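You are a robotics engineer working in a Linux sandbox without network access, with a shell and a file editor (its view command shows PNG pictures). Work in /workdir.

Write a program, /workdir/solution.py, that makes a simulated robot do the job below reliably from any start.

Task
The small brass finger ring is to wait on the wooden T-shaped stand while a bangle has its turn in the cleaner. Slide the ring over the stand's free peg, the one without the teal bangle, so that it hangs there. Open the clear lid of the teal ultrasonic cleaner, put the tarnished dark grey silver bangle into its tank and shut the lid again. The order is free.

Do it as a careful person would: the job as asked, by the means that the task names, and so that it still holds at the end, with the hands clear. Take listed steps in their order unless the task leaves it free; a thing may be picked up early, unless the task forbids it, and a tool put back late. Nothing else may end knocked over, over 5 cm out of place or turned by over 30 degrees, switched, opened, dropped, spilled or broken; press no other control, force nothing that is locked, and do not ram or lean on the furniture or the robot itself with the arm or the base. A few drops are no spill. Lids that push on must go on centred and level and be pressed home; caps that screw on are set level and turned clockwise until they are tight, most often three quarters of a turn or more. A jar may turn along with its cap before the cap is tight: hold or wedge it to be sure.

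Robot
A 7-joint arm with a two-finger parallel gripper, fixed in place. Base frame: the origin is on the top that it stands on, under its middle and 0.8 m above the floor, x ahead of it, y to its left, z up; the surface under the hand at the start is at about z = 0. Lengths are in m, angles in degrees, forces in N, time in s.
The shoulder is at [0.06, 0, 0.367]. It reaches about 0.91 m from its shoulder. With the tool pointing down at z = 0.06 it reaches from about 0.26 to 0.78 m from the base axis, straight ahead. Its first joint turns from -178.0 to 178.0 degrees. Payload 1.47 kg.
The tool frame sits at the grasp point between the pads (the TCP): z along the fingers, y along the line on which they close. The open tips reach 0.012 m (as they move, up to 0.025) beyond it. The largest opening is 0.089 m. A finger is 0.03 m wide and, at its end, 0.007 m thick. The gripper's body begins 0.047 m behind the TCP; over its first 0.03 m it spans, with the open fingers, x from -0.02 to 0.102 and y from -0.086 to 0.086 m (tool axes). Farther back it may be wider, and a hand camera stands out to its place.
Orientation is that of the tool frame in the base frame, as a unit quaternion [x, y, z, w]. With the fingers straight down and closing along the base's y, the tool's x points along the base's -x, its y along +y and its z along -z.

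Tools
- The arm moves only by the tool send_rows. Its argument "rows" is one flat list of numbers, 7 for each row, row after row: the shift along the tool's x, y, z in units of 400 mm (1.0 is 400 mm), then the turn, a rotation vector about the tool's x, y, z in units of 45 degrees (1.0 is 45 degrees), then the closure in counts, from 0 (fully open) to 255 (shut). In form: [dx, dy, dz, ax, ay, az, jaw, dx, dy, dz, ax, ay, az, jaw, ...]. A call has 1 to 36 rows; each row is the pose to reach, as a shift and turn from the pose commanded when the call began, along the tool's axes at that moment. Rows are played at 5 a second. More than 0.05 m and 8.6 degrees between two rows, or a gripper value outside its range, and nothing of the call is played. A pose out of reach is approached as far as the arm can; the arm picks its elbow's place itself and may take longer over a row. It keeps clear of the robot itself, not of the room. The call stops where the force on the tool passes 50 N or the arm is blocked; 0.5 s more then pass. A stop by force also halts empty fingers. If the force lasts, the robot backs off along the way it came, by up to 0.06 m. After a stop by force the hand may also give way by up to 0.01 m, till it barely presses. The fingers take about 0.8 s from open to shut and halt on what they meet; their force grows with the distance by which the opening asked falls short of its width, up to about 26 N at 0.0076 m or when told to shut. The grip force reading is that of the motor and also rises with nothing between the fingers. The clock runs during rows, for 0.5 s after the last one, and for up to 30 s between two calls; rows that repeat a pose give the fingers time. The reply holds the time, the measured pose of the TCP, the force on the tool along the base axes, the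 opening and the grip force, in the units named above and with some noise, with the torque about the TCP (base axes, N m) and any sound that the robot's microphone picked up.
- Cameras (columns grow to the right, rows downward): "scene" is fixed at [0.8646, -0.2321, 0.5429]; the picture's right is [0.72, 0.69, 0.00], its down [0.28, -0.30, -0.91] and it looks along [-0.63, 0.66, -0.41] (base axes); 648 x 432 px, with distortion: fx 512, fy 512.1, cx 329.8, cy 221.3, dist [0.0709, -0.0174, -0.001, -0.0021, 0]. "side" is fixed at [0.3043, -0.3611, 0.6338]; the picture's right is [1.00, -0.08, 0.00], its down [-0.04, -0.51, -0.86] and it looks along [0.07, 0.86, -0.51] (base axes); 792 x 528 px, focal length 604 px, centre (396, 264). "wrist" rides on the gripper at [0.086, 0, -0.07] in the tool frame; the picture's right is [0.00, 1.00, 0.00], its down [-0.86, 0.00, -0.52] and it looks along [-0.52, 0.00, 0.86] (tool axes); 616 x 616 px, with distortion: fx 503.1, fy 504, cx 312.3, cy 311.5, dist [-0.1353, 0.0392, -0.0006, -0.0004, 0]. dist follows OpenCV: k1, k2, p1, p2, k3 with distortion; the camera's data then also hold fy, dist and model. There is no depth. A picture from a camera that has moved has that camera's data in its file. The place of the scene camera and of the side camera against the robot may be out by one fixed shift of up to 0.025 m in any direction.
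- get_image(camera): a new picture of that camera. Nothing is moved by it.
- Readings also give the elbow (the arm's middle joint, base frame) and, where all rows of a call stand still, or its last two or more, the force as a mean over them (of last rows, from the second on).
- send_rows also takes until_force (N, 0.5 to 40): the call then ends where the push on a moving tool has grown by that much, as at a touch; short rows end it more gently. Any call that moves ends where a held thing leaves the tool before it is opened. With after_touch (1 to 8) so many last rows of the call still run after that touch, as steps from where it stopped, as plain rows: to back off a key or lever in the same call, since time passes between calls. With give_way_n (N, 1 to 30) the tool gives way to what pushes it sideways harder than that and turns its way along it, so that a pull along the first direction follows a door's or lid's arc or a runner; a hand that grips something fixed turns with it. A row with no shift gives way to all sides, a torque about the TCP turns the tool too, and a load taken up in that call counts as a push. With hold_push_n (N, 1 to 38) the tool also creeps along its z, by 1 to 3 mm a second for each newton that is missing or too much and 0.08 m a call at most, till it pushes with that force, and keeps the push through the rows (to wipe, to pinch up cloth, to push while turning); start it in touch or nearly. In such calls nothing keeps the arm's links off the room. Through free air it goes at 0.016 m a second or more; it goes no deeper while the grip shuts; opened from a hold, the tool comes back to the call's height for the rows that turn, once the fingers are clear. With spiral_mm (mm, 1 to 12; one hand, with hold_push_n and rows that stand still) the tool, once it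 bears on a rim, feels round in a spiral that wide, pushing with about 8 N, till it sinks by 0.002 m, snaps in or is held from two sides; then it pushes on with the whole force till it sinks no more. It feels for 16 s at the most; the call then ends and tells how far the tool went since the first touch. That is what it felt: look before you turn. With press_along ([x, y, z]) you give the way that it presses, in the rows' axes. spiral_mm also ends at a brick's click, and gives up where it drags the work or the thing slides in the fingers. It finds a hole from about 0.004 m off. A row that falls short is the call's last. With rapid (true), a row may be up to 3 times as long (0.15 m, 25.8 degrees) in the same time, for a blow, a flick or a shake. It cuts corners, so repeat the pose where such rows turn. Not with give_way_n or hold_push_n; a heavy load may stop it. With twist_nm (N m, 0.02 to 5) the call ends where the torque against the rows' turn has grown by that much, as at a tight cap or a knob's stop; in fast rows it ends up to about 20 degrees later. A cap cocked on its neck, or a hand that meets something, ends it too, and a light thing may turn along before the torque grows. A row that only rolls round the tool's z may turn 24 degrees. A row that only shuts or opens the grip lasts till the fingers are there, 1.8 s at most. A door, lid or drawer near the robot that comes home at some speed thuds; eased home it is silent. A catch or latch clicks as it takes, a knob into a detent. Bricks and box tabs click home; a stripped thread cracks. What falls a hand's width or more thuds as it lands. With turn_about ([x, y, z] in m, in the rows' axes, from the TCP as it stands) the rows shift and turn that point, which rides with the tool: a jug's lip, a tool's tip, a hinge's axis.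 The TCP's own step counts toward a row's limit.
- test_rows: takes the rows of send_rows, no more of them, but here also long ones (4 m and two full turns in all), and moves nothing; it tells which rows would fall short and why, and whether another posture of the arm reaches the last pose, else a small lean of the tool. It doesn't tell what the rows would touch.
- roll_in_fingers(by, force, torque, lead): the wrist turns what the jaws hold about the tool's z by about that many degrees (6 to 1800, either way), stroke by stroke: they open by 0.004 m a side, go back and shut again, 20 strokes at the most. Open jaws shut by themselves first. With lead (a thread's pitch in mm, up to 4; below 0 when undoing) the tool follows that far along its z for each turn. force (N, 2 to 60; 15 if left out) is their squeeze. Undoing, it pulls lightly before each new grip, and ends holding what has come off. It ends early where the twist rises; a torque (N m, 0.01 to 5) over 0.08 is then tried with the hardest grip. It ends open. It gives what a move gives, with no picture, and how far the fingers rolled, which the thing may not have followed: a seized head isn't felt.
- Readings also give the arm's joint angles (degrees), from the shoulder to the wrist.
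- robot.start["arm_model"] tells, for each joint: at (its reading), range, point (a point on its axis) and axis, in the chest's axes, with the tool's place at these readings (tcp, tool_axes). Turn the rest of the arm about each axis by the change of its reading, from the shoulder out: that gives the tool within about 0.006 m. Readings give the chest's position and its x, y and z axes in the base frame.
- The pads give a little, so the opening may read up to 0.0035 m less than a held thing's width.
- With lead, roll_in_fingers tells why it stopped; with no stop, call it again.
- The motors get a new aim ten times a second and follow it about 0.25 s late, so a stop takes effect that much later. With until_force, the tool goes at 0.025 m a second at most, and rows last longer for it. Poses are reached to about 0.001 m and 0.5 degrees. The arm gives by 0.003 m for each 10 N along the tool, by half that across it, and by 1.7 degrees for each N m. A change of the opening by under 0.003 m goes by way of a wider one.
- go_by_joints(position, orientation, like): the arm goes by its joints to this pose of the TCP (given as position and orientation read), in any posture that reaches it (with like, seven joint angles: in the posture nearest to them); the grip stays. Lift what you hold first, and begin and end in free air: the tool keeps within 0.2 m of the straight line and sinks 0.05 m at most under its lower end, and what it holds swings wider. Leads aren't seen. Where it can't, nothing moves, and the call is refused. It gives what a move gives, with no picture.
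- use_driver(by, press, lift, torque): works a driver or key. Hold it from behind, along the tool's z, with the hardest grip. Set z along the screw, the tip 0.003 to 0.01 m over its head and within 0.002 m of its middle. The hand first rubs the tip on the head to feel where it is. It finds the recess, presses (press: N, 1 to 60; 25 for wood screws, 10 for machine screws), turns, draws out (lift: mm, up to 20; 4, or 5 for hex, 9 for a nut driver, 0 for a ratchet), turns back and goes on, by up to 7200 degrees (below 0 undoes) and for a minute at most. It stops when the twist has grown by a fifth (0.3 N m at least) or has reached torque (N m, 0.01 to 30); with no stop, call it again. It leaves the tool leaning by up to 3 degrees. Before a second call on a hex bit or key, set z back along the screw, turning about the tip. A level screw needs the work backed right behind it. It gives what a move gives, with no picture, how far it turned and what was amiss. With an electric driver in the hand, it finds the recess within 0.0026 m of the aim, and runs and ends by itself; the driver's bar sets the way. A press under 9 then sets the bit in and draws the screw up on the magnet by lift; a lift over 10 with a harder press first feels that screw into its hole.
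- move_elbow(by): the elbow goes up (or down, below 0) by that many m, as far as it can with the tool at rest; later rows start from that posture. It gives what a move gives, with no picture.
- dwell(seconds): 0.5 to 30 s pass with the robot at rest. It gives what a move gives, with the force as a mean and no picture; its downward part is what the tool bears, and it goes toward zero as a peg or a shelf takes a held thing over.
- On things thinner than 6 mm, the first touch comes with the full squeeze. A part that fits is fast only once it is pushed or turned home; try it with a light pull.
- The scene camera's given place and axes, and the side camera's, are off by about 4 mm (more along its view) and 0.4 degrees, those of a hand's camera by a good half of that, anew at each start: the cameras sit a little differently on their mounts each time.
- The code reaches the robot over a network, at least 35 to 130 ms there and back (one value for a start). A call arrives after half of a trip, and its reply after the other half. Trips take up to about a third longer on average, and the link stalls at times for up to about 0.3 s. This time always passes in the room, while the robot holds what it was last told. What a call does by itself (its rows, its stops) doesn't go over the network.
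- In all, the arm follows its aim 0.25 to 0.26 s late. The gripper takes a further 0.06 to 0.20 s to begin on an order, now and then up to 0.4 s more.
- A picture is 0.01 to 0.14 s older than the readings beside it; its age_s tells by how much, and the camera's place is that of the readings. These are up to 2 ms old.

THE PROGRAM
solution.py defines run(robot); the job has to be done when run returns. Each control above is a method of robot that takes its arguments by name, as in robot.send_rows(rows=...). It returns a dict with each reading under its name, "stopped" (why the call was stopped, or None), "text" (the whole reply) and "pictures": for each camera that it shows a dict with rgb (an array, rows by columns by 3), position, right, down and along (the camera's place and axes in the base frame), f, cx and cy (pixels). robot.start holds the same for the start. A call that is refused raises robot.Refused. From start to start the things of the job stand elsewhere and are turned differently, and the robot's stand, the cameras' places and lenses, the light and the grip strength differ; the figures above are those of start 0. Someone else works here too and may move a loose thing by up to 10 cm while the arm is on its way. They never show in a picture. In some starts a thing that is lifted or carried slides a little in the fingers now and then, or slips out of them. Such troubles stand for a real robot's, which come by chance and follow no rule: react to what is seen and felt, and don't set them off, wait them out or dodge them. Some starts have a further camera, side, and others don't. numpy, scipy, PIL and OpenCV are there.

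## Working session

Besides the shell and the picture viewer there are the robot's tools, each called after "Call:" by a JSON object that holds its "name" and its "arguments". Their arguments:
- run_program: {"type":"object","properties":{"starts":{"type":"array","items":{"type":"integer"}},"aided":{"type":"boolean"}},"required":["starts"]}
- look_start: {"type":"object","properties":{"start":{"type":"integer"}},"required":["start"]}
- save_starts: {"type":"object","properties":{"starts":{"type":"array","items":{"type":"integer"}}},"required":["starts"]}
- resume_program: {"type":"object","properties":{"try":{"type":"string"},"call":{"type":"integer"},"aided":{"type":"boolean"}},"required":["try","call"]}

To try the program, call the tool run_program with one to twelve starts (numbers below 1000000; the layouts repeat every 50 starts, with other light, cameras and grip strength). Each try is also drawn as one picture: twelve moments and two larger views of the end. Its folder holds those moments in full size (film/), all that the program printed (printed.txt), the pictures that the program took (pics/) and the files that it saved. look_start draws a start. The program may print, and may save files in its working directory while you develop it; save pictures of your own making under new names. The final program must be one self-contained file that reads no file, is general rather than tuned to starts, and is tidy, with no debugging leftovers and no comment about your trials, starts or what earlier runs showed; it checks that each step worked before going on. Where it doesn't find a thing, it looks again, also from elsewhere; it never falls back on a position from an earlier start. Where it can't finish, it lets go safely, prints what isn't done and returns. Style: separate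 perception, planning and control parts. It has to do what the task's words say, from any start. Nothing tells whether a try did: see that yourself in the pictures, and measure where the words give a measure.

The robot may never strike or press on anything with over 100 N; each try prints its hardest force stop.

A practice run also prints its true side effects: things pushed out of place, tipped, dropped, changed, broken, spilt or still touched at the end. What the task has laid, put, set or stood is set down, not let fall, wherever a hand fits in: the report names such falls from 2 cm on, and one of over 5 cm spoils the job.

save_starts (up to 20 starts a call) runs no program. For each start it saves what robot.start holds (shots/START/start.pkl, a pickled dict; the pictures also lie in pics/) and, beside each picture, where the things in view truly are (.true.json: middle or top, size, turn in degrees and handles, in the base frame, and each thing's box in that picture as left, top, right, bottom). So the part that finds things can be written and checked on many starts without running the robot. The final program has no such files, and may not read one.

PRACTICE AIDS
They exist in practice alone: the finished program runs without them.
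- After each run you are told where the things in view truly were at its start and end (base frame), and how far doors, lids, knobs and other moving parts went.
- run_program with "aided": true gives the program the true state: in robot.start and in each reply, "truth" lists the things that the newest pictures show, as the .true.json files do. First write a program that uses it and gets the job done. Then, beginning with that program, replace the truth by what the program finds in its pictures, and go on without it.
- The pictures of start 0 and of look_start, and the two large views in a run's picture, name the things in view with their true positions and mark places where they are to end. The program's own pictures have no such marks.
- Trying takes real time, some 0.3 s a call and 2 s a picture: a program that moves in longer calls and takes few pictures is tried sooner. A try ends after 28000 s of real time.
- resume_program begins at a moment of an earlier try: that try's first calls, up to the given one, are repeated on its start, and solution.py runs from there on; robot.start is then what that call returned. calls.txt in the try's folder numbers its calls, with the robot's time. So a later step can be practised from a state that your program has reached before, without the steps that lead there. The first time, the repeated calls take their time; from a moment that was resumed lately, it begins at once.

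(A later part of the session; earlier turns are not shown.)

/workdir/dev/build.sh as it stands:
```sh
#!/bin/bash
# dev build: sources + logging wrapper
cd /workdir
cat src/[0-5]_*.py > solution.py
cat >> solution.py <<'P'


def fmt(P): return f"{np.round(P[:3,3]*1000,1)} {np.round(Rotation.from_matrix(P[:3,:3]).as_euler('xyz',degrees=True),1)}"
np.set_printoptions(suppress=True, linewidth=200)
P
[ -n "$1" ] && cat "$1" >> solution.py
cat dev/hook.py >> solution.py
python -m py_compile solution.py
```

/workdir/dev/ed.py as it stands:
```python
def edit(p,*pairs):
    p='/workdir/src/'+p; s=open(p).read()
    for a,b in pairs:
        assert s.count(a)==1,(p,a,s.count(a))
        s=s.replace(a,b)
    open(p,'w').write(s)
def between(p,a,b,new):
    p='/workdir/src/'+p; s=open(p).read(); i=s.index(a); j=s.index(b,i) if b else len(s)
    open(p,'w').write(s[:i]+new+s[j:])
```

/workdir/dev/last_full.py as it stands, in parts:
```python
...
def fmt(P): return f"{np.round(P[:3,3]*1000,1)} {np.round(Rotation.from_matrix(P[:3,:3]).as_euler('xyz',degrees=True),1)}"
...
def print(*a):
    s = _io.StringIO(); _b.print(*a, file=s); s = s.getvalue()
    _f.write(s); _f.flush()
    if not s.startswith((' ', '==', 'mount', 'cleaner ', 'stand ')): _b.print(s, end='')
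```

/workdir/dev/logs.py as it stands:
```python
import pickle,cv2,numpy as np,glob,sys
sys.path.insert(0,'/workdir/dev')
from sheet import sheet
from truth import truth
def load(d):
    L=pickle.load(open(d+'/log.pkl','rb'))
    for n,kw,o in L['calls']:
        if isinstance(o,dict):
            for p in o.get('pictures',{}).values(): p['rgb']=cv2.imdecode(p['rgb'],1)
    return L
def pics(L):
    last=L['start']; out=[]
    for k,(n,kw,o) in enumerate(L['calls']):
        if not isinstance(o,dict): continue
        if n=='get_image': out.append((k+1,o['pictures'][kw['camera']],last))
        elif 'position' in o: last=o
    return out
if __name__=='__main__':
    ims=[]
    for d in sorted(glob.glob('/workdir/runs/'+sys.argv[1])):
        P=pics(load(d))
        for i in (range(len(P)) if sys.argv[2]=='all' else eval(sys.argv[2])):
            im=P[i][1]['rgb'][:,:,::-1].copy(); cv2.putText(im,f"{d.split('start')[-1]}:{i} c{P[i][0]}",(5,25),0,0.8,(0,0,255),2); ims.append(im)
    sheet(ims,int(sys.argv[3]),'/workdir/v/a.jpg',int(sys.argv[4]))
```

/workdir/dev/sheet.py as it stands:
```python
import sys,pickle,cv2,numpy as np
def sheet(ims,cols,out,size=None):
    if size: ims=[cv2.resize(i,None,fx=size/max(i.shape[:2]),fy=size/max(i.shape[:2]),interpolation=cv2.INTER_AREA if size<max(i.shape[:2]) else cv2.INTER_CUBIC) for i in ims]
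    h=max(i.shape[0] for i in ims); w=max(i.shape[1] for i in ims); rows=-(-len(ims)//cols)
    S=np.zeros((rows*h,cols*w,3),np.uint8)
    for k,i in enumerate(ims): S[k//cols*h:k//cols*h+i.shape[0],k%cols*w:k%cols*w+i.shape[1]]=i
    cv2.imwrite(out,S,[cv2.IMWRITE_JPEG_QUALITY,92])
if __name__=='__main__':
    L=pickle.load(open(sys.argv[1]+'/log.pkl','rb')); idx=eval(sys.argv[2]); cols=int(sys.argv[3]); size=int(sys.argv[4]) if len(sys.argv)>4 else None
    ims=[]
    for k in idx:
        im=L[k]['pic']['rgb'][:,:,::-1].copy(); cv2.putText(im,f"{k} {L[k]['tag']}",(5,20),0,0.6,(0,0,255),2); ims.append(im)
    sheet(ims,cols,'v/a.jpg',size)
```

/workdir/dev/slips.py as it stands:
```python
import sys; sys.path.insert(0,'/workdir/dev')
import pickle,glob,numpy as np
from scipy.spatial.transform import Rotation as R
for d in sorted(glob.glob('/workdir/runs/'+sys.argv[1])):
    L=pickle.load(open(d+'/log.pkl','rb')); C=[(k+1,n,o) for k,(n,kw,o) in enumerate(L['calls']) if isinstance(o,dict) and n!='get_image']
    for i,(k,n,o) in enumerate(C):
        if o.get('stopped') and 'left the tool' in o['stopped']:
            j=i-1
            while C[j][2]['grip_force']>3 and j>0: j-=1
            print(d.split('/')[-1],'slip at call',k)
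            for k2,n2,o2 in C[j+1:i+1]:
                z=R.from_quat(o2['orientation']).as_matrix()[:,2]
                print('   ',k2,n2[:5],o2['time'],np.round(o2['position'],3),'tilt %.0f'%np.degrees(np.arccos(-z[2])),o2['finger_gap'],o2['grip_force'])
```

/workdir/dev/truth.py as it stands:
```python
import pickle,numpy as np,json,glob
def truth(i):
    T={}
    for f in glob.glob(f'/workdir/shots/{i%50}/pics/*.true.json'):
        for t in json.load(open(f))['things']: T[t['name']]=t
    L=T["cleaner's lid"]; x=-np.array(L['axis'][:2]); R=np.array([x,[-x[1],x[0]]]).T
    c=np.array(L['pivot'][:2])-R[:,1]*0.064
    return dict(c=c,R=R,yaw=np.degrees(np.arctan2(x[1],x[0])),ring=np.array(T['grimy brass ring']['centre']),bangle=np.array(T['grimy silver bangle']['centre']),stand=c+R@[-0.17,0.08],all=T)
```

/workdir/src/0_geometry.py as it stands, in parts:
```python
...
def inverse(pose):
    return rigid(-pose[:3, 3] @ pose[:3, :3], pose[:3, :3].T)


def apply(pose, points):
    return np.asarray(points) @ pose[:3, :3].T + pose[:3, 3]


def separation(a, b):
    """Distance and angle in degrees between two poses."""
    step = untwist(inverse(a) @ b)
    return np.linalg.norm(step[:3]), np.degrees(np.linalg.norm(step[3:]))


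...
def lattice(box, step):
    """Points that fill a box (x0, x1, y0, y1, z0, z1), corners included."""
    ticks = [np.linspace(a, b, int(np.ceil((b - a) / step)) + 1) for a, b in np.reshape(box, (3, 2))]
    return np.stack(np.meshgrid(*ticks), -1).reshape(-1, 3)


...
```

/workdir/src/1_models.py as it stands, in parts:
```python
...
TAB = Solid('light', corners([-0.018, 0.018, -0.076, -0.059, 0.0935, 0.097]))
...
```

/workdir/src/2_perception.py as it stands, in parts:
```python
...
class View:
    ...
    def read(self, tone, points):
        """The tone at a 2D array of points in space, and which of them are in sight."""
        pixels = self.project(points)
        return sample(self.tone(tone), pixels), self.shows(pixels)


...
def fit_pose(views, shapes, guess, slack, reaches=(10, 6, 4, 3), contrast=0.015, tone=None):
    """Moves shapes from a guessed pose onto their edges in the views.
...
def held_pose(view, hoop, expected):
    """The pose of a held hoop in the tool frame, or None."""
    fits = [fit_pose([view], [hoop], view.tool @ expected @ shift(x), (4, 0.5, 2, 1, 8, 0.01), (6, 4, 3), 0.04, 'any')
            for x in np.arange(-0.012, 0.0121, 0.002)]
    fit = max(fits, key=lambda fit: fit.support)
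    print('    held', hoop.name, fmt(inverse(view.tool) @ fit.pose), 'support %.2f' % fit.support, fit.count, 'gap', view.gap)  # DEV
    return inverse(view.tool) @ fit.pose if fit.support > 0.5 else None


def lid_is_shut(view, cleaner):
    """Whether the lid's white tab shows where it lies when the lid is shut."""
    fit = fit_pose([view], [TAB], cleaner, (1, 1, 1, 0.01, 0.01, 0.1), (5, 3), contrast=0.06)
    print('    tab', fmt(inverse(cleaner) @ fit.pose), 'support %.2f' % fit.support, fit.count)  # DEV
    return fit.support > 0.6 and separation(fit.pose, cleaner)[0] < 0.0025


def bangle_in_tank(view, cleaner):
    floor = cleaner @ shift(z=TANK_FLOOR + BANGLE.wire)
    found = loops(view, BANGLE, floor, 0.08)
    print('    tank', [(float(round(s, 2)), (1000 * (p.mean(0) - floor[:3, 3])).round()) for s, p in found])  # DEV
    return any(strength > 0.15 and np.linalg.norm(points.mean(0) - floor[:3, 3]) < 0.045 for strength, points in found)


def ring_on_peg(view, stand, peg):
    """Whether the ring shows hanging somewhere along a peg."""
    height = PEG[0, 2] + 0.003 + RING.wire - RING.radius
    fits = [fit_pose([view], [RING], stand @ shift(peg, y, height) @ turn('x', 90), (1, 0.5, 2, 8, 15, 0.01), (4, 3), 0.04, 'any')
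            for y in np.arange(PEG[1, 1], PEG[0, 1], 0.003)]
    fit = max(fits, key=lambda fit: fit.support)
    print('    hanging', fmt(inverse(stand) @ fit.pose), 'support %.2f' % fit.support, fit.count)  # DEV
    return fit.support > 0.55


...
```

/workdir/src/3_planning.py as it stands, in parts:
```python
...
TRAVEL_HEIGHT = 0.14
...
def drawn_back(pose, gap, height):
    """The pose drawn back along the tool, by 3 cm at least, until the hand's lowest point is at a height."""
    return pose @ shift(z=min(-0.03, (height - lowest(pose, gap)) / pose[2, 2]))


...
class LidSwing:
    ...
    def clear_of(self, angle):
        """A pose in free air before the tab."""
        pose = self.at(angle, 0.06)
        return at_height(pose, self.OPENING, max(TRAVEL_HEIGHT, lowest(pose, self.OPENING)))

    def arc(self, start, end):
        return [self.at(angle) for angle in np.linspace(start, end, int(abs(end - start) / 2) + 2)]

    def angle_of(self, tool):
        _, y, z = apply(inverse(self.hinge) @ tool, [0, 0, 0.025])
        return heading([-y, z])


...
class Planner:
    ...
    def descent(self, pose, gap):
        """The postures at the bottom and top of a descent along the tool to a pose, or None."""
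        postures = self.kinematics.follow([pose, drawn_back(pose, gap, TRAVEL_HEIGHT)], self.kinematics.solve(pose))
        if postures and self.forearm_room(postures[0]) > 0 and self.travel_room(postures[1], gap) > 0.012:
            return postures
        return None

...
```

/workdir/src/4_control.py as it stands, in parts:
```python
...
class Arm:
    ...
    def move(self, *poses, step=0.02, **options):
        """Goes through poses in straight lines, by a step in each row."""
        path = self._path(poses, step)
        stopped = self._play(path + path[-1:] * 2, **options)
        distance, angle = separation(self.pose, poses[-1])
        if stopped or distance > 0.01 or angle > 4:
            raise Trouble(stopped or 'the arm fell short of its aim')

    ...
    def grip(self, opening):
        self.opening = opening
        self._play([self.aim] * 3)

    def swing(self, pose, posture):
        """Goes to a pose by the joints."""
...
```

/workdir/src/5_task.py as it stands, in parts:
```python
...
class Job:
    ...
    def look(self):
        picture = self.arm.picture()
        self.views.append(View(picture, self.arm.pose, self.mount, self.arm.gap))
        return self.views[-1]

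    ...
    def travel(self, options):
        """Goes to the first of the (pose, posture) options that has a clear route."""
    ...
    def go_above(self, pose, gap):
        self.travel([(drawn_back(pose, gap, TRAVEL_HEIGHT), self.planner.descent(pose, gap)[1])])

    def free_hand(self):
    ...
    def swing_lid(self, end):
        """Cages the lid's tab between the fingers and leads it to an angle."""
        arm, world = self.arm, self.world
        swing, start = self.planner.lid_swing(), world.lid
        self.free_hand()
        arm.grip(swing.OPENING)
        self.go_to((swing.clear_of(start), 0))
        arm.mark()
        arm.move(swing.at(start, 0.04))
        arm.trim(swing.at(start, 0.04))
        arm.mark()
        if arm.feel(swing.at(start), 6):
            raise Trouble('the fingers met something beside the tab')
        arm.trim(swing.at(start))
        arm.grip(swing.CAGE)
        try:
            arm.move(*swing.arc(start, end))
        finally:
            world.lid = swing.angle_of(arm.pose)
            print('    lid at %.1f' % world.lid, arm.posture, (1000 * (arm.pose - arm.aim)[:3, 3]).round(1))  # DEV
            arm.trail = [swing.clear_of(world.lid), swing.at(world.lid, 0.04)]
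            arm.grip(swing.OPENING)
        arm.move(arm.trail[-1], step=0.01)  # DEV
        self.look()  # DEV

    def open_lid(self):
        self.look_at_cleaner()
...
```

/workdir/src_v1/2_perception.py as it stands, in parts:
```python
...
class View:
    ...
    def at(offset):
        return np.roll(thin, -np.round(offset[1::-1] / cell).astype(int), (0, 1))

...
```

```bash
cd /workdir/dev && cat > e1.py <<'E'
from ed import *
between('2_perception.py','def lid_is_shut','def bangle_in_tank','''def lid_is_shut(view, cleaner):
    """Whether the lid's white tab shows where it lies when the lid is shut."""
    fit = fit_pose([view], [TAB], cleaner, (1, 1, 1, 0.01, 0.01, 0.1), (5, 3), contrast=0.06)
    strip = lattice([-0.026, 0.026, -0.074, -0.061, 0.097, 0.097], 0.001)
    light = view.read('light', apply(fit.pose, strip)[None])[0][0]
    contrast = np.percentile(light[abs(strip[:, 0]) < 0.016], 5) / np.median(light[abs(strip[:, 0]) > 0.021])
    print('    tab', fmt(inverse(cleaner) @ fit.pose), 'support %.2f' % fit.support, fit.count, 'contrast %.2f' % contrast)  # DEV
    return fit.support > 0.4 and contrast > 1.15 and separation(fit.pose, cleaner)[0] < 0.0025


''')
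edit('2_perception.py',
 ("return inverse(view.tool) @ fit.pose if fit.support > 0.5 else None","return inverse(view.tool) @ fit.pose if fit.support > 0.4 else None"),
 ("""    print('    hanging', fmt(inverse(stand) @ fit.pose), 'support %.2f' % fit.support, fit.count)  # DEV
    return fit.support > 0.55""","""    print('    hanging', fmt(inverse(stand) @ fit.pose), 'support %.2f' % fit.support, fit.count)  # DEV
    return fit.support > 0.48"""))
edit('5_task.py',
 ("""            arm.move(*swing.arc(start, end))
        finally:
            world.lid = swing.angle_of(arm.pose)
            print('    lid at %.1f' % world.lid, arm.posture, (1000 * (arm.pose - arm.aim)[:3, 3]).round(1))  # DEV
            arm.trail = [swing.clear_of(world.lid), swing.at(world.lid, 0.04)]
            arm.grip(swing.OPENING)
        arm.move(arm.trail[-1], step=0.01)  # DEV
        self.look()  # DEV
""","""            arm.move(*swing.arc(start, end))
            if end > start:
                arm.grip(0)
                print('    tab gap', arm.gap, arm.squeeze)  # DEV
        finally:
            world.lid = swing.angle_of(arm.pose)
            print('    lid at %.1f' % world.lid, arm.posture, (1000 * (arm.pose - arm.aim)[:3, 3]).round(1))  # DEV
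            arm.trail = [swing.clear_of(world.lid), swing.at(world.lid, 0.04)]
            arm.grip(swing.OPENING)
"""),
 ("""        self.travel([(drawn_back(pose, gap, TRAVEL_HEIGHT), self.planner.descent(pose, gap)[1])])
""","""        postures = self.planner.descent(pose, gap) or []
        self.travel([(drawn_back(pose, gap, TRAVEL_HEIGHT), posture) for posture in postures[1:]])
"""))
E
python e1.py && ./build.sh
```

```text
(no output)
```

Call:
{"name": "run_program", "arguments": {"starts": [6,9,11,12,17,20,21,23]}}

```text
start 6: the program ran to its end; ended at 373 s after 202 calls; force stops 0; side effects: none; picture: runs/017_start6/film.png
truly, at the start (base frame, m): grimy brass ring middle [0.685, 0.081, 0.002], turned -27.0 degrees; right peg of the stand top [0.497, 0.43, 0.215], turned 0.0 degrees; cleaner's lid middle [0.61, 0.358, 0.095], turned to -0.0 degrees (shut 0.0, open 100.0); grimy silver bangle middle [0.813, 0.239, 0.002], turned 100.0 degrees; cleaner's tank top [0.61, 0.36, 0.035], turned 0.0 degrees; enamelled bangle middle [0.393, 0.444, 0.191], turned 0.0 degrees; display stand middle [0.443, 0.44, 0.114], turned 0.0 degrees
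truly, at the end (base frame, m): grimy brass ring middle [0.497, 0.433, 0.208], turned 3.0 degrees; right peg of the stand top [0.498, 0.43, 0.215], turned 0.0 degrees; cleaner's lid middle [0.61, 0.358, 0.095], turned to -0.0 degrees (shut 0.0, open 100.0); grimy silver bangle middle [0.61, 0.36, 0.038], turned 98.0 degrees; enamelled bangle middle [0.393, 0.444, 0.191], turned 0.0 degrees; display stand middle [0.443, 0.44, 0.114], turned 0.0 degrees; cleaner's time key middle [0.57, 0.28, 0.035], slid to -0.0 (shut 0.0, open 0.002); small glass bead middle [0.366, 0.332, 0.002], turned -21.0 degrees; small glass bead middle [0.356, 0.353, 0.002], turned -83.0 degrees; ear wire middle [0.345, 0.304, 0.001], turned -127.0 degrees; jump ring middle [0.345, 0.33, 0.0], turned 137.0 degrees; ultrasonic cleaner middle [0.61, 0.341, 0.046], turned 0.0 degrees; small wooden bead middle [0.345, 0.392, 0.002], turned -152.0 degrees; beaded ball middle [0.304, 0.26, 0.011], turned 32.0 degrees; ear wire middle [0.309, 0.326, 0.001], turned 0.0 degrees; earring hook middle [0.306, 0.307, 0.002], turned to -0.0 degrees (shut -100.0, open 100.0)
truly, parts that move: cleaner's lid turns from 0 (shut) to 100 (open) degrees: -0 at the start, -0 to 98.7 on the way, -0 at the end; earring hook turns from -100 (shut) to 100 (open) degrees: -0 at the start, -0 to -0 on the way, -0 at the end; cleaner's time key slides from 0 (shut) to 2 (open) mm: -0 at the start, -0 to -0 on the way, -0 at the end; cleaner's start key slides from 0 (shut) to 2 (open) mm: -0 at the start, -0 to -0 on the way, -0 at the end; UV lamp's start key slides from 0 (shut) to 2 (open) mm: -0 at the start, -0 to -0 on the way, -0 at the end; UV lamp's drawer slides from 0 (shut) to 85 (open) mm: 0 at the start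, 0 to 0 on the way, 0 at the end; polisher's switch turns from -10 (shut) to 10 (open) degrees: -10 at the start, -10 to -10 on the way, -10 at the end
load_bangle: stopped in row 4: the held thing left the tool; the commanded pose is now the measured one
check_hold: the bangle slipped out of the fingers
The job is done.

start 9: the program ran to its end; ended at 277 s after 152 calls; force stops 0; side effects: none; picture: runs/017_start9/film.png
truly, at the start (base frame, m): grimy brass ring middle [0.726, 0.233, 0.002], turned 82.0 degrees; right peg of the stand top [0.497, 0.43, 0.215], turned 0.0 degrees; cleaner's lid middle [0.61, 0.358, 0.095], turned to -0.0 degrees (shut 0.0, open 100.0); grimy silver bangle middle [0.682, 0.13, 0.002], turned -161.0 degrees; cleaner's tank top [0.61, 0.36, 0.035], turned 0.0 degrees; ear wire middle [0.461, 0.125, 0.001], turned 64.0 degrees; findings dish middle [0.39, 0.16, 0.014], turned 0.0 degrees
truly, at the end (base frame, m): grimy brass ring middle [0.497, 0.434, 0.208], turned 3.0 degrees; right peg of the stand top [0.498, 0.43, 0.215], turned 0.0 degrees; cleaner's lid middle [0.61, 0.358, 0.095], turned to -0.0 degrees (shut 0.0, open 100.0); grimy silver bangle middle [0.611, 0.361, 0.038], turned -161.0 degrees; cleaner's tank top [0.61, 0.36, 0.035], turned 0.0 degrees; enamelled bangle middle [0.393, 0.444, 0.191], turned 0.0 degrees; display stand middle [0.443, 0.44, 0.114], turned 0.0 degrees; cleaner's time key middle [0.57, 0.28, 0.035], slid to -0.0 (shut 0.0, open 0.002); small glass bead middle [0.366, 0.332, 0.002], turned -21.0 degrees; small glass bead middle [0.356, 0.353, 0.002], turned -83.0 degrees; ear wire middle [0.345, 0.304, 0.001], turned -127.0 degrees; jump ring middle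 [0.345, 0.33, 0.0], turned 137.0 degrees; ultrasonic cleaner middle [0.61, 0.341, 0.046], turned 0.0 degrees; small wooden bead middle [0.345, 0.392, 0.002], turned -152.0 degrees; beaded ball middle [0.304, 0.26, 0.011], turned 32.0 degrees; ear wire middle [0.309, 0.326, 0.001], turned 0.0 degrees
truly, parts that move: cleaner's lid turns from 0 (shut) to 100 (open) degrees: -0 at the start, -0 to 98.8 on the way, -0 at the end; cleaner's time key slides from 0 (shut) to 2 (open) mm: -0 at the start, -0 to -0 on the way, -0 at the end; threaded glass bead turns from -152 (shut) to 168 (open) degrees: -0 at the start, -0 to -0 on the way, -0 at the end; earring hook turns from -100 (shut) to 100 (open) degrees: -0 at the start, -0 to -0 on the way, -0 at the end; cleaner's start key slides from 0 (shut) to 2 (open) mm: -0 at the start, -0 to -0 on the way, -0 at the end; UV lamp's start key slides from 0 (shut) to 2 (open) mm: -0 at the start, -0 to -0 on the way, -0 at the end; UV lamp's drawer slides from 0 (shut) to 85 (open) mm: 0 at the start, 0 to 0 on the way, 0 at the end; polisher's switch turns from -10 (shut) to 10 (open) degrees: -10 at the start, -10 to -10 on the way, -10 at the end
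The job is done.

start 11: the program ran to its end; ended at 257 s after 148 calls; force stops 0; side effects: none; picture: runs/017_start11/film.png
truly, at the start (base frame, m): grimy brass ring middle [0.604, 0.231, 0.002], turned -176.0 degrees; right peg of the stand top [0.497, 0.43, 0.215], turned 0.0 degrees; cleaner's lid middle [0.61, 0.358, 0.095], turned to -0.0 degrees (shut 0.0, open 100.0); grimy silver bangle middle [0.452, 0.26, 0.002], turned 110.0 degrees; enamelled bangle middle [0.393, 0.444, 0.191], turned 0.0 degrees
truly, at the end (base frame, m): grimy brass ring middle [0.498, 0.433, 0.208], turned -2.0 degrees; right peg of the stand top [0.498, 0.43, 0.215], turned 0.0 degrees; cleaner's lid middle [0.61, 0.358, 0.095], turned to -0.0 degrees (shut 0.0, open 100.0); grimy silver bangle middle [0.611, 0.359, 0.038], turned 109.0 degrees; enamelled bangle middle [0.393, 0.444, 0.191], turned 0.0 degrees; display stand middle [0.443, 0.44, 0.114], turned 0.0 degrees; cleaner's time key middle [0.57, 0.28, 0.035], slid to -0.0 (shut 0.0, open 0.002); small glass bead middle [0.366, 0.332, 0.002], turned -21.0 degrees; small glass bead middle [0.356, 0.353, 0.002], turned -83.0 degrees; ear wire middle [0.345, 0.304, 0.001], turned -127.0 degrees; jump ring middle [0.345, 0.33, 0.0], turned 137.0 degrees; ultrasonic cleaner middle [0.61, 0.341, 0.046], turned 0.0 degrees; small wooden bead middle [0.345, 0.392, 0.002], turned -152.0 degrees; beaded ball middle [0.304, 0.26, 0.011], turned 32.0 degrees; ear wire middle [0.309, 0.326, 0.001], turned 0.0 degrees; earring hook middle [0.306, 0.307, 0.002], turned to -0.0 degrees (shut -100.0, open 100.0)
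truly, parts that move: cleaner's lid turns from 0 (shut) to 100 (open) degrees: -0 at the start, -0 to 98.1 on the way, -0 at the end; pliers handle turns from 0 (shut) to 26 (open) degrees: -0 at the start, -0 to -0 on the way, -0 at the end; threaded glass bead turns from -152 (shut) to 168 (open) degrees: -0 at the start, -0 to -0 on the way, -0 at the end; earring hook turns from -100 (shut) to 100 (open) degrees: -0 at the start, -0 to -0 on the way, -0 at the end; cleaner's time key slides from 0 (shut) to 2 (open) mm: -0 at the start, -0 to -0 on the way, -0 at the end; cleaner's start key slides from 0 (shut) to 2 (open) mm: -0 at the start, -0 to -0 on the way, -0 at the end; UV lamp's start key slides from 0 (shut) to 2 (open) mm: -0 at the start, -0 to -0 on the way, -0 at the end; UV lamp's drawer slides from 0 (shut) to 85 (open) mm: 0 at the start, 0 to 0 on the way, 0 at the end
The job is done.

start 12: the program ran to its end; ended at 272 s after 153 calls; force stops 0; side effects: none; picture: runs/017_start12/film.png
truly, at the start (base frame, m): grimy brass ring middle [0.732, 0.125, 0.002], turned 126.0 degrees; right peg of the stand top [0.497, 0.43, 0.215], turned 0.0 degrees; cleaner's lid middle [0.61, 0.358, 0.095], turned to -0.0 degrees (shut 0.0, open 100.0); grimy silver bangle middle [0.531, 0.099, 0.002], turned 77.0 degrees; cleaner's tank top [0.61, 0.36, 0.035], turned 0.0 degrees; findings dish middle [0.39, 0.16, 0.014], turned 0.0 degrees; ear wire middle [0.461, 0.125, 0.001], turned 64.0 degrees; small wooden bead middle [0.319, 0.152, 0.002], turned -113.0 degrees; small glass bead middle [0.336, 0.166, 0.002], turned 168.0 degrees; ear wire middle [0.291, 0.147, 0.001], turned 98.0 degrees; small wooden bead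 middle [0.317, 0.167, 0.002], turned 80.0 degrees; silver thread spool middle [0.259, 0.187, 0.012], turned -178.0 degrees
truly, at the end (base frame, m): grimy brass ring middle [0.498, 0.433, 0.208], turned -178.0 degrees; right peg of the stand top [0.497, 0.43, 0.215], turned 0.0 degrees; cleaner's lid middle [0.61, 0.358, 0.095], turned to -0.0 degrees (shut 0.0, open 100.0); grimy silver bangle middle [0.611, 0.361, 0.038], turned 62.0 degrees; cleaner's tank top [0.61, 0.36, 0.035], turned 0.0 degrees; enamelled bangle middle [0.393, 0.444, 0.191], turned 0.0 degrees; display stand middle [0.443, 0.44, 0.114], turned 0.0 degrees; cleaner's time key middle [0.57, 0.28, 0.035], slid to -0.0 (shut 0.0, open 0.002); small glass bead middle [0.366, 0.332, 0.002], turned -21.0 degrees; small glass bead middle [0.356, 0.353, 0.002], turned -83.0 degrees; ear wire middle [0.345, 0.304, 0.001], turned -127.0 degrees; jump ring middle [0.345, 0.33, 0.0], turned 137.0 degrees; ultrasonic cleaner middle [0.61, 0.341, 0.046], turned 0.0 degrees; small wooden bead middle [0.345, 0.392, 0.002], turned -152.0 degrees; beaded ball middle [0.304, 0.26, 0.011], turned 32.0 degrees; ear wire middle [0.309, 0.326, 0.001], turned 0.0 degrees
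truly, parts that move: cleaner's lid turns from 0 (shut) to 100 (open) degrees: -0 at the start, -0 to 98.3 on the way, -0 at the end; cleaner's time key slides from 0 (shut) to 2 (open) mm: -0 at the start, -0 to -0 on the way, -0 at the end; earring hook turns from -100 (shut) to 100 (open) degrees: -0 at the start, -0 to -0 on the way, -0 at the end; cleaner's start key slides from 0 (shut) to 2 (open) mm: -0 at the start, -0 to -0 on the way, -0 at the end; UV lamp's start key slides from 0 (shut) to 2 (open) mm: -0 at the start, -0 to -0 on the way, -0 at the end; UV lamp's drawer slides from 0 (shut) to 85 (open) mm: 0 at the start, 0 to 0 on the way, 0 at the end; polisher's switch turns from -10 (shut) to 10 (open) degrees: -10 at the start, -10 to -10 on the way, -10 at the end
The job is done.

start 17: the program ran to its end; ended at 535 s after 303 calls; force stops 0; side effects: none; picture: runs/017_start17/film.png
truly, at the start (base frame, m): grimy brass ring middle [0.278, 0.042, 0.002], turned 33.0 degrees; right peg of the stand top [0.447, 0.43, 0.215], turned 0.0 degrees; cleaner's lid middle [0.56, 0.358, 0.095], turned to -0.0 degrees (shut 0.0, open 100.0); grimy silver bangle middle [0.386, 0.058, 0.002], turned -28.0 degrees; cleaner's tank top [0.56, 0.36, 0.035], turned 0.0 degrees; ear wire middle [0.411, 0.125, 0.001], turned 64.0 degrees; findings dish middle [0.34, 0.16, 0.014], turned 0.0 degrees; cleaner's time key middle [0.52, 0.28, 0.035], slid to -0.0 (shut 0.0, open 0.002); small wooden bead middle [0.306, 0.227, 0.002], turned 155.0 degrees
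truly, at the end (base frame, m): grimy brass ring middle [0.448, 0.433, 0.208], turned 0.0 degrees; right peg of the stand top [0.448, 0.43, 0.215], turned 0.0 degrees; cleaner's lid middle [0.56, 0.358, 0.095], turned to -0.0 degrees (shut 0.0, open 100.0); grimy silver bangle middle [0.56, 0.36, 0.038], turned -28.0 degrees; cleaner's tank top [0.56, 0.36, 0.035], turned 0.0 degrees; enamelled bangle middle [0.343, 0.444, 0.191], turned 0.0 degrees; display stand middle [0.393, 0.44, 0.114], turned 0.0 degrees; cleaner's time key middle [0.52, 0.28, 0.035], slid to -0.0 (shut 0.0, open 0.002); small glass bead middle [0.316, 0.332, 0.002], turned -21.0 degrees; small glass bead middle [0.306, 0.353, 0.002], turned -83.0 degrees; ear wire middle [0.295, 0.304, 0.001], turned -127.0 degrees; jump ring middle [0.295, 0.33, 0.0], turned 137.0 degrees; ultrasonic cleaner middle [0.56, 0.341, 0.046], turned 0.0 degrees; small wooden bead middle [0.295, 0.392, 0.002], turned -152.0 degrees; beaded ball middle [0.254, 0.26, 0.011], turned 32.0 degrees; ear wire middle [0.259, 0.326, 0.001], turned 0.0 degrees
truly, parts that move: cleaner's lid turns from 0 (shut) to 100 (open) degrees: -0 at the start, -0 to 98.1 on the way, -0 at the end; cleaner's time key slides from 0 (shut) to 2 (open) mm: -0 at the start, -0 to -0 on the way, -0 at the end; cleaner's start key slides from 0 (shut) to 2 (open) mm: -0 at the start, -0 to -0 on the way, -0 at the end; earring hook turns from -100 (shut) to 100 (open) degrees: -0 at the start, -0 to -0 on the way, -0 at the end; UV lamp's start key slides from 0 (shut) to 2 (open) mm: -0 at the start, -0 to -0 on the way, -0 at the end; UV lamp's drawer slides from 0 (shut) to 85 (open) mm: 0 at the start, 0 to 0 on the way, 0 at the end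; organiser lid turns from 0 (shut) to 178 (open) degrees: -0 at the start, -0 to -0 on the way, -0 at the end; organiser latch turns from 0 (shut) to 80 (open) degrees: -0 at the start, -0 to -0 on the way, -0 at the end
hang_ring: stopped in row 3: the held thing left the tool; the commanded pose is now the measured one
check_hold: the ring slipped out of the fingers
hang_ring: stopped in row 3: the held thing left the tool; the commanded pose is now the measured one
check_hold: the ring slipped out of the fingers
hang_ring: stopped in row 3: the held thing left the tool; the commanded pose is now the measured one
check_hold: the ring slipped out of the fingers
hang_ring: stopped in row 3: the held thing left the tool; the commanded pose is now the measured one
check_hold: the ring slipped out of the fingers
The job is done.

start 20: the program ran to its end; ended at 570 s after 318 calls; force stops 0; side effects: none; picture: runs/017_start20/film.png
truly, at the start (base frame, m): grimy brass ring middle [0.273, 0.073, 0.002], turned 156.0 degrees; right peg of the stand top [0.397, 0.43, 0.215], turned 0.0 degrees; cleaner's lid middle [0.51, 0.358, 0.095], turned to -0.0 degrees (shut 0.0, open 100.0); grimy silver bangle middle [0.443, 0.063, 0.002], turned -4.0 degrees; cleaner's tank top [0.51, 0.36, 0.035], turned 0.0 degrees; ear wire middle [0.361, 0.125, 0.001], turned 64.0 degrees; findings dish middle [0.29, 0.16, 0.014], turned 0.0 degrees; cleaner's time key middle [0.47, 0.28, 0.035], slid to -0.0 (shut 0.0, open 0.002); cleaner's start key middle [0.55, 0.28, 0.035], slid to -0.0 (shut 0.0, open 0.002)
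truly, at the end (base frame, m): grimy brass ring middle [0.429, 0.437, 0.002], turned -31.0 degrees; right peg of the stand top [0.397, 0.43, 0.215], turned 0.0 degrees; cleaner's lid middle [0.51, 0.358, 0.095], turned to -0.0 degrees (shut 0.0, open 100.0); grimy silver bangle middle [0.511, 0.358, 0.038], turned -4.0 degrees; cleaner's tank top [0.51, 0.36, 0.035], turned 0.0 degrees; enamelled bangle middle [0.293, 0.444, 0.191], turned 0.0 degrees; display stand middle [0.343, 0.44, 0.114], turned 0.0 degrees; cleaner's time key middle [0.47, 0.28, 0.035], slid to -0.0 (shut 0.0, open 0.002); small glass bead middle [0.266, 0.332, 0.002], turned -21.0 degrees; small glass bead middle [0.256, 0.353, 0.002], turned -83.0 degrees; ear wire middle [0.245, 0.304, 0.001], turned -127.0 degrees; jump ring middle [0.245, 0.33, 0.0], turned 137.0 degrees; ultrasonic cleaner middle [0.51, 0.341, 0.046], turned 0.0 degrees; small wooden bead middle [0.245, 0.392, 0.002], turned -152.0 degrees; beaded ball middle [0.204, 0.26, 0.011], turned 32.0 degrees; ear wire middle [0.209, 0.326, 0.001], turned 0.0 degrees
truly, parts that move: cleaner's lid turns from 0 (shut) to 100 (open) degrees: -0 at the start, -0 to 97.8 on the way, -0 at the end; cleaner's time key slides from 0 (shut) to 2 (open) mm: -0 at the start, -0 to -0 on the way, -0 at the end; cleaner's start key slides from 0 (shut) to 2 (open) mm: -0 at the start, -0 to -0 on the way, -0 at the end; UV lamp's start key slides from 0 (shut) to 2 (open) mm: -0 at the start, -0 to -0 on the way, -0 at the end; UV lamp's drawer slides from 0 (shut) to 85 (open) mm: 0 at the start, 0 to 0 on the way, 0 at the end; earring hook turns from -100 (shut) to 100 (open) degrees: -0 at the start, -0 to -0 on the way, -0 at the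 end; organiser lid turns from 0 (shut) to 178 (open) degrees: -0 at the start, -0 to -0 on the way, -0 at the end
hang_ring: the held thing left the tool; the commanded pose is now the measured one
check_hold: the ring slipped out of the fingers
hang_ring: the ring lies where the hand cannot take it
hang_ring: the ring lies where the hand cannot take it
hang_ring: the ring lies where the hand cannot take it
hang_ring: the ring lies where the hand cannot take it
hang_ring: the ring lies where the hand cannot take it
hang_ring: the ring lies where the hand cannot take it
hang_ring: the ring lies where the hand cannot take it
Not done: hanging the ring

start 21: the program ran to its end; ended at 263 s after 145 calls; force stops 0; side effects: none; picture: runs/017_start21/film.png
truly, at the start (base frame, m): grimy brass ring middle [0.471, 0.409, 0.002], turned 107.0 degrees; right peg of the stand top [0.624, 0.016, 0.215], turned -135.0 degrees; cleaner's lid middle [0.494, -0.013, 0.095], turned to -0.0 degrees (shut 0.0, open 100.0); grimy silver bangle middle [0.291, 0.333, 0.002], turned 135.0 degrees; cleaner's tank top [0.495, -0.014, 0.035], turned -135.0 degrees
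truly, at the end (base frame, m): grimy brass ring middle [0.626, 0.014, 0.208], turned 49.0 degrees; right peg of the stand top [0.624, 0.016, 0.215], turned -135.0 degrees; cleaner's lid middle [0.494, -0.013, 0.095], turned to -0.0 degrees (shut 0.0, open 100.0); grimy silver bangle middle [0.495, -0.014, 0.038], turned 135.0 degrees; cleaner's tank top [0.495, -0.014, 0.035], turned -135.0 degrees; enamelled bangle middle [0.708, 0.08, 0.191], turned -135.0 degrees; display stand middle [0.67, 0.047, 0.114], turned -135.0 degrees; cleaner's time key middle [0.467, 0.071, 0.035], slid to -0.0 (shut 0.0, open 0.002); small glass bead middle [0.648, 0.179, 0.002], turned -156.0 degrees; small glass bead middle [0.67, 0.17, 0.002], turned 142.0 degrees; ear wire middle [0.643, 0.213, 0.001], turned 98.0 degrees; jump ring middle [0.661, 0.195, 0.0], turned 2.0 degrees; ultrasonic cleaner middle [0.482, -0.001, 0.046], turned -135.0 degrees; small wooden bead middle [0.705, 0.151, 0.002], turned 73.0 degrees; beaded ball middle [0.641, 0.273, 0.011], turned -103.0 degrees; ear wire middle [0.684, 0.223, 0.001], turned -135.0 degrees
truly, parts that move: cleaner's lid turns from 0 (shut) to 100 (open) degrees: -0 at the start, -0 to 97.6 on the way, -0 at the end; cleaner's time key slides from 0 (shut) to 2 (open) mm: -0 at the start, -0 to -0 on the way, -0 at the end; cleaner's start key slides from 0 (shut) to 2 (open) mm: -0 at the start, -0 to -0 on the way, -0 at the end; UV lamp's start key slides from 0 (shut) to 2 (open) mm: -0 at the start, -0 to -0 on the way, -0 at the end; UV lamp's drawer slides from 0 (shut) to 85 (open) mm: 0 at the start, 0 to 0 on the way, 0 at the end; polisher's switch turns from -10 (shut) to 10 (open) degrees: -10 at the start, -10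 to -10 on the way, -10 at the end; organiser lid turns from 0 (shut) to 178 (open) degrees: -0 at the start, -0 to -0 on the way, -0 at the end
The job is done.

start 23: the program ran to its end; ended at 258 s after 147 calls; force stops 0; side effects: none; picture: runs/017_start23/film.png
truly, at the start (base frame, m): grimy brass ring middle [0.548, 0.115, 0.002], turned -68.0 degrees; right peg of the stand top [0.497, 0.43, 0.215], turned 0.0 degrees; cleaner's lid middle [0.61, 0.358, 0.095], turned to -0.0 degrees (shut 0.0, open 100.0); grimy silver bangle middle [0.754, 0.082, 0.002], turned 129.0 degrees; cleaner's tank top [0.61, 0.36, 0.035], turned 0.0 degrees; enamelled bangle middle [0.393, 0.444, 0.191], turned 0.0 degrees; display stand middle [0.443, 0.44, 0.114], turned 0.0 degrees; spiral bead earring middle [0.249, 0.392, 0.006], turned 0.0 degrees; amber resin bead middle [0.294, 0.436, 0.012], turned 0.0 degrees; spiral bead middle [0.261, 0.394, 0.006], turned -3.0 degrees; pliers handle middle [0.266, 0.447, 0.01], turned to -0.0 degrees (shut 0.0, open 26.0); engraved barrel bead middle [0.214, 0.356, 0.006], turned -65.0 degrees; abalone shell middle [0.204, 0.457, 0.008], turned 0.0 degrees; brooch needle middle [0.22, 0.383, 0.002], turned to -0.0 degrees (shut 0.0, open 120.0); threaded crystal bead middle [0.246, 0.359, 0.003], turned to 0.0 degrees (shut -149.0, open 171.0); ground-open cowrie shell middle [0.291, 0.404, 0.005], turned -96.0 degrees
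truly, at the end (base frame, m): grimy brass ring middle [0.497, 0.433, 0.208], turned -3.0 degrees; right peg of the stand top [0.498, 0.43, 0.215], turned 0.0 degrees; cleaner's lid middle [0.61, 0.358, 0.095], turned to -0.0 degrees (shut 0.0, open 100.0); grimy silver bangle middle [0.61, 0.359, 0.038], turned 114.0 degrees; cleaner's tank top [0.61, 0.36, 0.035], turned 0.0 degrees; enamelled bangle middle [0.393, 0.444, 0.191], turned 0.0 degrees; display stand middle [0.443, 0.44, 0.114], turned 0.0 degrees; cleaner's time key middle [0.57, 0.28, 0.035], slid to -0.0 (shut 0.0, open 0.002); small glass bead middle [0.366, 0.332, 0.002], turned -21.0 degrees; small glass bead middle [0.356, 0.353, 0.002], turned -83.0 degrees; ear wire middle [0.345, 0.304, 0.001], turned -127.0 degrees; jump ring middle [0.345, 0.33, 0.0], turned 137.0 degrees; ultrasonic cleaner middle [0.61, 0.341, 0.046], turned 0.0 degrees; small wooden bead middle [0.345, 0.392, 0.002], turned -152.0 degrees; beaded ball middle [0.304, 0.26, 0.011], turned 32.0 degrees; ear wire middle [0.309, 0.326, 0.001], turned 0.0 degrees
truly, parts that move: cleaner's lid turns from 0 (shut) to 100 (open) degrees: -0 at the start, -0 to 97.6 on the way, -0 at the end; pliers handle turns from 0 (shut) to 26 (open) degrees: -0 at the start, -0 to -0 on the way, -0 at the end; brooch needle turns from 0 (shut) to 120 (open) degrees: -0 at the start, -0 to -0 on the way, -0 at the end; threaded crystal bead turns from -149 (shut) to 171 (open) degrees: 0 at the start, 0 to 0 on the way, 0 at the end; threaded glass bead turns from -152 (shut) to 168 (open) degrees: -0 at the start, -0 to -0 on the way, -0 at the end; earring hook turns from -100 (shut) to 100 (open) degrees: -0 at the start, -0 to -0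 on the way, -0 at the end; cleaner's time key slides from 0 (shut) to 2 (open) mm: -0 at the start, -0 to -0 on the way, -0 at the end; cleaner's start key slides from 0 (shut) to 2 (open) mm: -0 at the start, -0 to -0 on the way, -0 at the end
The job is done.
```

```bash
cd /workdir && python dev/slips.py "017_start17"; python dev/slips.py "017_start20"; sed -n '/== hang_ring/,$p' runs/017_start17/dev.txt | grep -v "trim\|bow\|travel\|teal\|stand" | cut -c1-150; grep -h "tab " runs/017*/dev.txt
```

```text
017_start17 slip at call 124
    123 send_ 226.2 [0.272 0.038 0.027] tilt 8 0.0237 10.6
    124 send_ 227.3 [0.274 0.039 0.039] tilt 8 0.0192 0.1
017_start17 slip at call 156
    155 send_ 279.0 [0.274 0.036 0.028] tilt 8 0.0235 10.1
    156 send_ 280.1 [0.276 0.037 0.038] tilt 8 0.0191 0.1
017_start17 slip at call 188
    187 send_ 331.8 [0.275 0.034 0.027] tilt 8 0.0236 10.9
    188 send_ 332.9 [0.277 0.034 0.038] tilt 8 0.0193 0.2
017_start17 slip at call 220
    219 send_ 384.4 [0.275 0.036 0.028] tilt 8 0.0235 10.2
    220 send_ 385.4 [0.276 0.036 0.036] tilt 8 0.019 0.0
017_start20 slip at call 168
    163 send_ 301.0 [0.392 0.073 0.025] tilt 0 0.0234 13.8
    164 send_ 302.8 [0.391 0.072 0.06 ] tilt 0 0.0234 13.3
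    165 send_ 306.9 [0.35  0.271 0.06 ] tilt 1 0.0234 12.6
    166 send_ 308.7 [0.35  0.272 0.166] tilt 1 0.0234 13.4
    167 go_by 310.6 [0.312 0.291 0.165] tilt 36 0.0234 13.9
    168 go_by 312.7 [0.398 0.344 0.236] tilt 70 0.0184 0.1
== hang_ring
    ring [0.2781 0.042  0.002 ] strength 1.62 support 1.00 96 [0.132 0.072] mismatch 0.14
    ring [0.2781 0.042  0.002 ] strength 1.65 support 1.00 96 [0.132 0.072] mismatch 0.14
    ring [0.2776 0.042  0.002 ] strength 1.43 support 0.96 96 [0.115 0.059] mismatch 0.14
    grasp (30, -8, 0.0325, 0.024, False) cost 2.21
    ring [0.2779 0.0418 0.002 ] strength 1.91 support 0.93 96 [0.139 0.071] mismatch 0.22
    ring [0.2778 0.0419 0.002 ] strength 2.04 support 0.82 96 [0.146 0.074] mismatch 0.31
    touch [ 0.5 -0.2  0. ] growth 0.0004
    gripped 0.0237 10.6 [ 0.5  0.3 -0.4]
   [stop] 124 send_rows stopped in row 3: the held thing left the tool; the commanded pose is now the measured one
hang_ring: stopped in row 3: the held thing left the tool; the commanded pose is now the measured one
check_hold: the ring slipped out of the fingers
    hanging [ 50.9 -29.1 206.9] [92.4  0.  -1.3] support 0.27 96
    ring [0.2805 0.0401 0.002 ] strength 1.60 support 1.00 96 [0.131 0.07 ] mismatch 0.13
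    ring [0.2805 0.0401 0.002 ] strength 1.62 support 1.00 96 [0.131 0.07 ] mismatch 0.13
    ring [0.28   0.0401 0.002 ] strength 1.46 support 0.95 96 [0.12 0.06] mismatch 0.12
    grasp (30, -8, 0.0325, 0.024, False) cost 2.21
    ring [0.2804 0.0396 0.002 ] strength 1.93 support 0.95 96 [0.139 0.074] mismatch 0.22
    ring [0.2802 0.0395 0.002 ] strength 2.07 support 0.81 96 [0.146 0.076] mismatch 0.31
    touch [ 0.2 -0.1 -0.1] growth 0.0004
    gripped 0.0235 10.1 [ 0.2 -0.1 -1.1]
   [stop] 156 send_rows stopped in row 3: the held thing left the tool; the commanded pose is now the measured one
hang_ring: stopped in row 3: the held thing left the tool; the commanded pose is now the measured one
check_hold: the ring slipped out of the fingers
    hanging [ 50.9 -28.9 206.9] [91.9  0.1 -3.4] support 0.25 96
    ring [0.2815 0.0385 0.002 ] strength 1.58 support 1.00 96 [0.133 0.071] mismatch 0.15
    ring [0.2815 0.0385 0.002 ] strength 1.66 support 1.00 96 [0.133 0.071] mismatch 0.15
    ring [0.281  0.0378 0.002 ] strength 1.43 support 0.94 96 [0.119 0.06 ] mismatch 0.13
    grasp (30, -8, 0.0325, 0.024, False) cost 2.21
    ring [0.2815 0.038  0.002 ] strength 1.97 support 0.90 96 [0.142 0.076] mismatch 0.27
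    ring [0.2815 0.0381 0.002 ] strength 1.98 support 0.83 96 [0.142 0.075] mismatch 0.27
    touch [-0.6  0.   0. ] growth 0.0004
    gripped 0.0236 10.9 [ 0.   0.3 -0.6]
   [stop] 188 send_rows stopped in row 3: the held thing left the tool; the commanded pose is now the measured one
hang_ring: stopped in row 3: the held thing left the tool; the commanded pose is now the measured one
check_hold: the ring slipped out of the fingers
    hanging [ 52.   13.7 207. ] [94.7 -0.4  9.2] support 0.27 96
    ring [0.2811 0.0394 0.002 ] strength 1.55 support 1.00 96 [0.13  0.069] mismatch 0.12
    ring [0.2811 0.0394 0.002 ] strength 1.60 support 1.00 96 [0.13  0.069] mismatch 0.12
    ring [0.2804 0.0394 0.002 ] strength 1.43 support 0.95 96 [0.117 0.058] mismatch 0.15
    grasp (30, -8, 0.0325, 0.024, False) cost 2.21
    ring [0.2809 0.0391 0.002 ] strength 1.96 support 0.93 96 [0.143 0.072] mismatch 0.27
    ring [0.2812 0.0391 0.002 ] strength 1.99 support 0.86 96 [0.143 0.072] mismatch 0.27
    touch [ 0.3 -0.1  0. ] growth 0.0004
    gripped 0.0235 10.2 [ 0.7 -0.3 -1.5]
   [stop] 220 send_rows stopped in row 3: the held thing left the tool; the commanded pose is now the measured one
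hang_ring: stopped in row 3: the held thing left the tool; the commanded pose is now the measured one
check_hold: the ring slipped out of the fingers
    hanging [ 50.9 -29.2 206.9] [93.4  0.  -0.6] support 0.23 96
    ring [0.2813 0.0385 0.002 ] strength 1.65 support 1.00 96 [0.136 0.072] mismatch 0.19
    ring [0.2813 0.0385 0.002 ] strength 1.68 support 1.00 96 [0.136 0.072] mismatch 0.19
    ring [0.2805 0.0378 0.002 ] strength 1.42 support 0.95 96 [0.117 0.06 ] mismatch 0.13
    grasp (30, -8, 0.0325, 0.024, False) cost 2.26
    ring [0.2812 0.0383 0.002 ] strength 1.91 support 0.93 96 [0.141 0.071] mismatch 0.24
    ring [0.2811 0.0384 0.002 ] strength 1.98 support 0.79 96 [0.143 0.074] mismatch 0.28
    touch [-0.7 -0.5  0.1] growth 0.0004
    gripped 0.0239 11.0 [-0.6 -0.5 -0.4]
    low path True cost 0.57
    ring [0.401  0.0375 0.002 ] strength 1.67 support 1.00 96 [0.136 0.071] mismatch 0.19
    ring [0.401  0.0375 0.002 ] strength 1.68 support 1.00 96 [0.136 0.071] mismatch 0.19
    ring [0.401  0.0373 0.002 ] strength 1.61 support 0.90 96 [0.127 0.064] mismatch 0.10
    grasp (90, 0, 0.0325, 0.024, True) cost 0.09
    ring [0.401  0.0372 0.002 ] strength 1.99 support 0.95 96 [0.145 0.075] mismatch 0.30
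    ring [0.4008 0.0373 0.002 ] strength 1.99 support 0.86 96 [0.141 0.072] mismatch 0.25
    touch [-0.2 -0.8  0. ] growth 0.0004
    gripped 0.0234 10.3 [-0.2 -0.8 -0.4]
    low path False cost 2.50
    held ring [-0.1  0.1 23.9] [-0.  -0.2  0. ] support 0.95 82 gap 0.0234
    held ring [ 0.1  0.1 23.6] [-0.  -0.6  0. ] support 0.85 82 gap 0.0234
  ring on peg [  0.2 -10.   -1.7] support 0.80 372
    hanging [ 52.3  -7.4 207. ] [92.   0.  -0.7] support 0.76 96
The job is done.
    tab gap 0.0062 25.7
    tab [-0.   0.2  0. ] [-0. -0.  0.] support 0.23 57 contrast 0.70
    tab [-0.1  0.4  0.1] [-0. -0. -0.] support 0.96 57 contrast 2.06
    tab gap 0.0059 27.2
    tab [-0.   0.4  0. ] [-0. -0.  0.] support 0.25 57 contrast 0.68
    tab [ 0.1  0.3 -0. ] [-0.  0. -0.] support 0.88 57 contrast 2.29
    tab gap 0.0058 28.0
    tab [-0.  -1.4 -0.1] [ 0. -0.  0.] support 0.28 58 contrast 0.75
    tab [ 0.  -0.1 -0.2] [0. 0. 0.] support 0.65 57 contrast 2.88
    tab gap 0.0061 27.7
    tab [-0.  -1.5 -0.2] [ 0. -0.  0.] support 0.26 57 contrast 0.77
    tab [-0.1 -0.  -0.2] [ 0. -0.  0.] support 0.66 58 contrast 2.25
    tab gap 0.0061 27.6
    tab [ 0.  -1.6 -0.2] [ 0. -0.  0.] support 0.26 58 contrast 0.77
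    tab [-0.  -0.1 -0.3] [ 0. -0. -0.] support 0.63 57 contrast 3.09
    tab gap 0.0059 26.4
    tab [-0.   0.3  0. ] [-0. -0.  0.] support 0.23 57 contrast 0.69
    tab [ 0.   0.3 -0.1] [-0. -0. -0.] support 0.95 57 contrast 2.42
    tab gap 0.0061 23.3
    tab [-0.   0.3  0. ] [-0. -0.  0.] support 0.25 57 contrast 0.70
    tab [-0.   0.4 -0.1] [-0. -0. -0.] support 0.96 57 contrast 2.70
    tab gap 0.006 28.0
    tab [-0.   0.3  0. ] [-0. -0.  0.] support 0.23 57 contrast 0.68
    tab [ 0.   0.3 -0.1] [-0.  0. -0.] support 0.96 57 contrast 2.72
```

```bash
cd /workdir && python - <<'E'
import sys; sys.path.insert(0,'dev')
from logs import *
L=load('runs/017_start17'); P=pics(L)
print([(i,k) for i,(k,p,o) in enumerate(P)])
for k in range(116,127):
    n,kw,o=L['calls'][k-1]
    if isinstance(o,dict) and 'position' in o: print(k,n,o['time'],o['position'],o['wrist_force'],o['finger_gap'],o['grip_force'],o['joint angles'] if 'joint angles' in o else '', o.get('sound'))
print(L['calls'][123][2]['text'][:900])
E
python dev/logs.py "017_start17" "[14,15,16,17,18,19]" 3 560
```

```text
[(0, 5), (1, 8), (2, 11), (3, 16), (4, 37), (5, 41), (6, 45), (7, 50), (8, 53), (9, 60), (10, 65), (11, 74), (12, 94), (13, 102), (14, 106), (15, 112), (16, 118), (17, 121), (18, 131), (19, 134), (20, 138), (21, 144), (22, 150), (23, 153), (24, 163), (25, 166), (26, 170), (27, 176), (28, 182), (29, 185), (30, 195), (31, 198), (32, 202), (33, 208), (34, 214), (35, 217), (36, 227), (37, 230), (38, 234), (39, 240), (40, 246), (41, 249), (42, 262), (43, 268), (44, 275), (45, 278), (46, 286), (47, 293), (48, 303)]
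116 send_rows 217.2 [0.2781, 0.0414, 0.0763] [-0.8, 0.3, -0.6] 0.0328 0.0 [9.2, 0.7, 1.2, 171.3, -10.8, 15.8, -9.1] None
117 dwell 218.3 [0.278, 0.0414, 0.0764] [0.6, -1.1, 0.0] 0.0328 0.2 [9.2, 0.6, 1.2, 171.4, -10.7, 15.8, -9.1] None
119 send_rows 221.3 [0.2725, 0.0387, 0.0371] [0.0, 0.0, -0.3] 0.0328 0.0 [14.2, 14.1, -7.3, 169.6, -22.5, 4.1, -0.5] None
120 dwell 222.4 [0.2724, 0.0388, 0.0365] [-0.2, -0.3, -0.1] 0.0328 0.0 [14.4, 14.3, -7.5, 169.6, -22.6, 3.9, -0.4] None
122 send_rows 224.7 [0.2715, 0.0385, 0.0265] [-0.5, 0.7, 0.1] 0.0328 0.8 [16.4, 17.7, -9.5, 168.9, -23.2, 1.0, 0.4] None
123 send_rows 226.2 [0.2718, 0.0381, 0.0269] [-1.1, 1.8, 6.2] 0.0237 10.6 [16.3, 17.6, -9.5, 169.0, -23.3, 1.0, 0.2] None
124 send_rows 227.3 [0.274, 0.0387, 0.0387] [0.7, 1.0, -1.3] 0.0192 0.1 [14.0, 13.6, -7.5, 169.6, -24.5, 4.3, 1.1] None
125 send_rows 229.7 [0.2895, 0.0475, 0.1661] [-0.7, 0.6, 0.2] 0.0192 0.1 [9.8, -23.3, 3.7, 168.2, -0.6, 42.9, -16.5] None
126 send_rows 231.7 [0.2896, 0.0475, 0.166] [1.0, 0.7, -0.9] 0.0891 0.1 [9.8, -23.2, 3.7, 168.2, -0.6, 42.8, -16.5] None
time: 227.3
position: [0.274, 0.0387, 0.0387]
orientation: [0.964, 0.258, -0.064, 0.022]
wrist_force: [0.7, 1.0, -1.3]
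torque: [-0.03, 0.01, 0.01]
finger_gap: 0.0192
grip_force: 0.1
joint angles: [14.0, 13.6, -7.5, 169.6, -24.5, 4.3, 1.1]
elbow: [0.1778, 0.0211, 0.6414]
joints allow a turn about the tool's z of: [240.0, -210.0]
chest position: [0.0002, 0.0001, 0.3671]
chest axes: [[1.0, 0.0, 0.0], [0.0, 1.0, 0.0], [0.0, 0.0, 1.0]]
stopped in row 3: the held thing left the tool; the commanded pose is now the measured one
```

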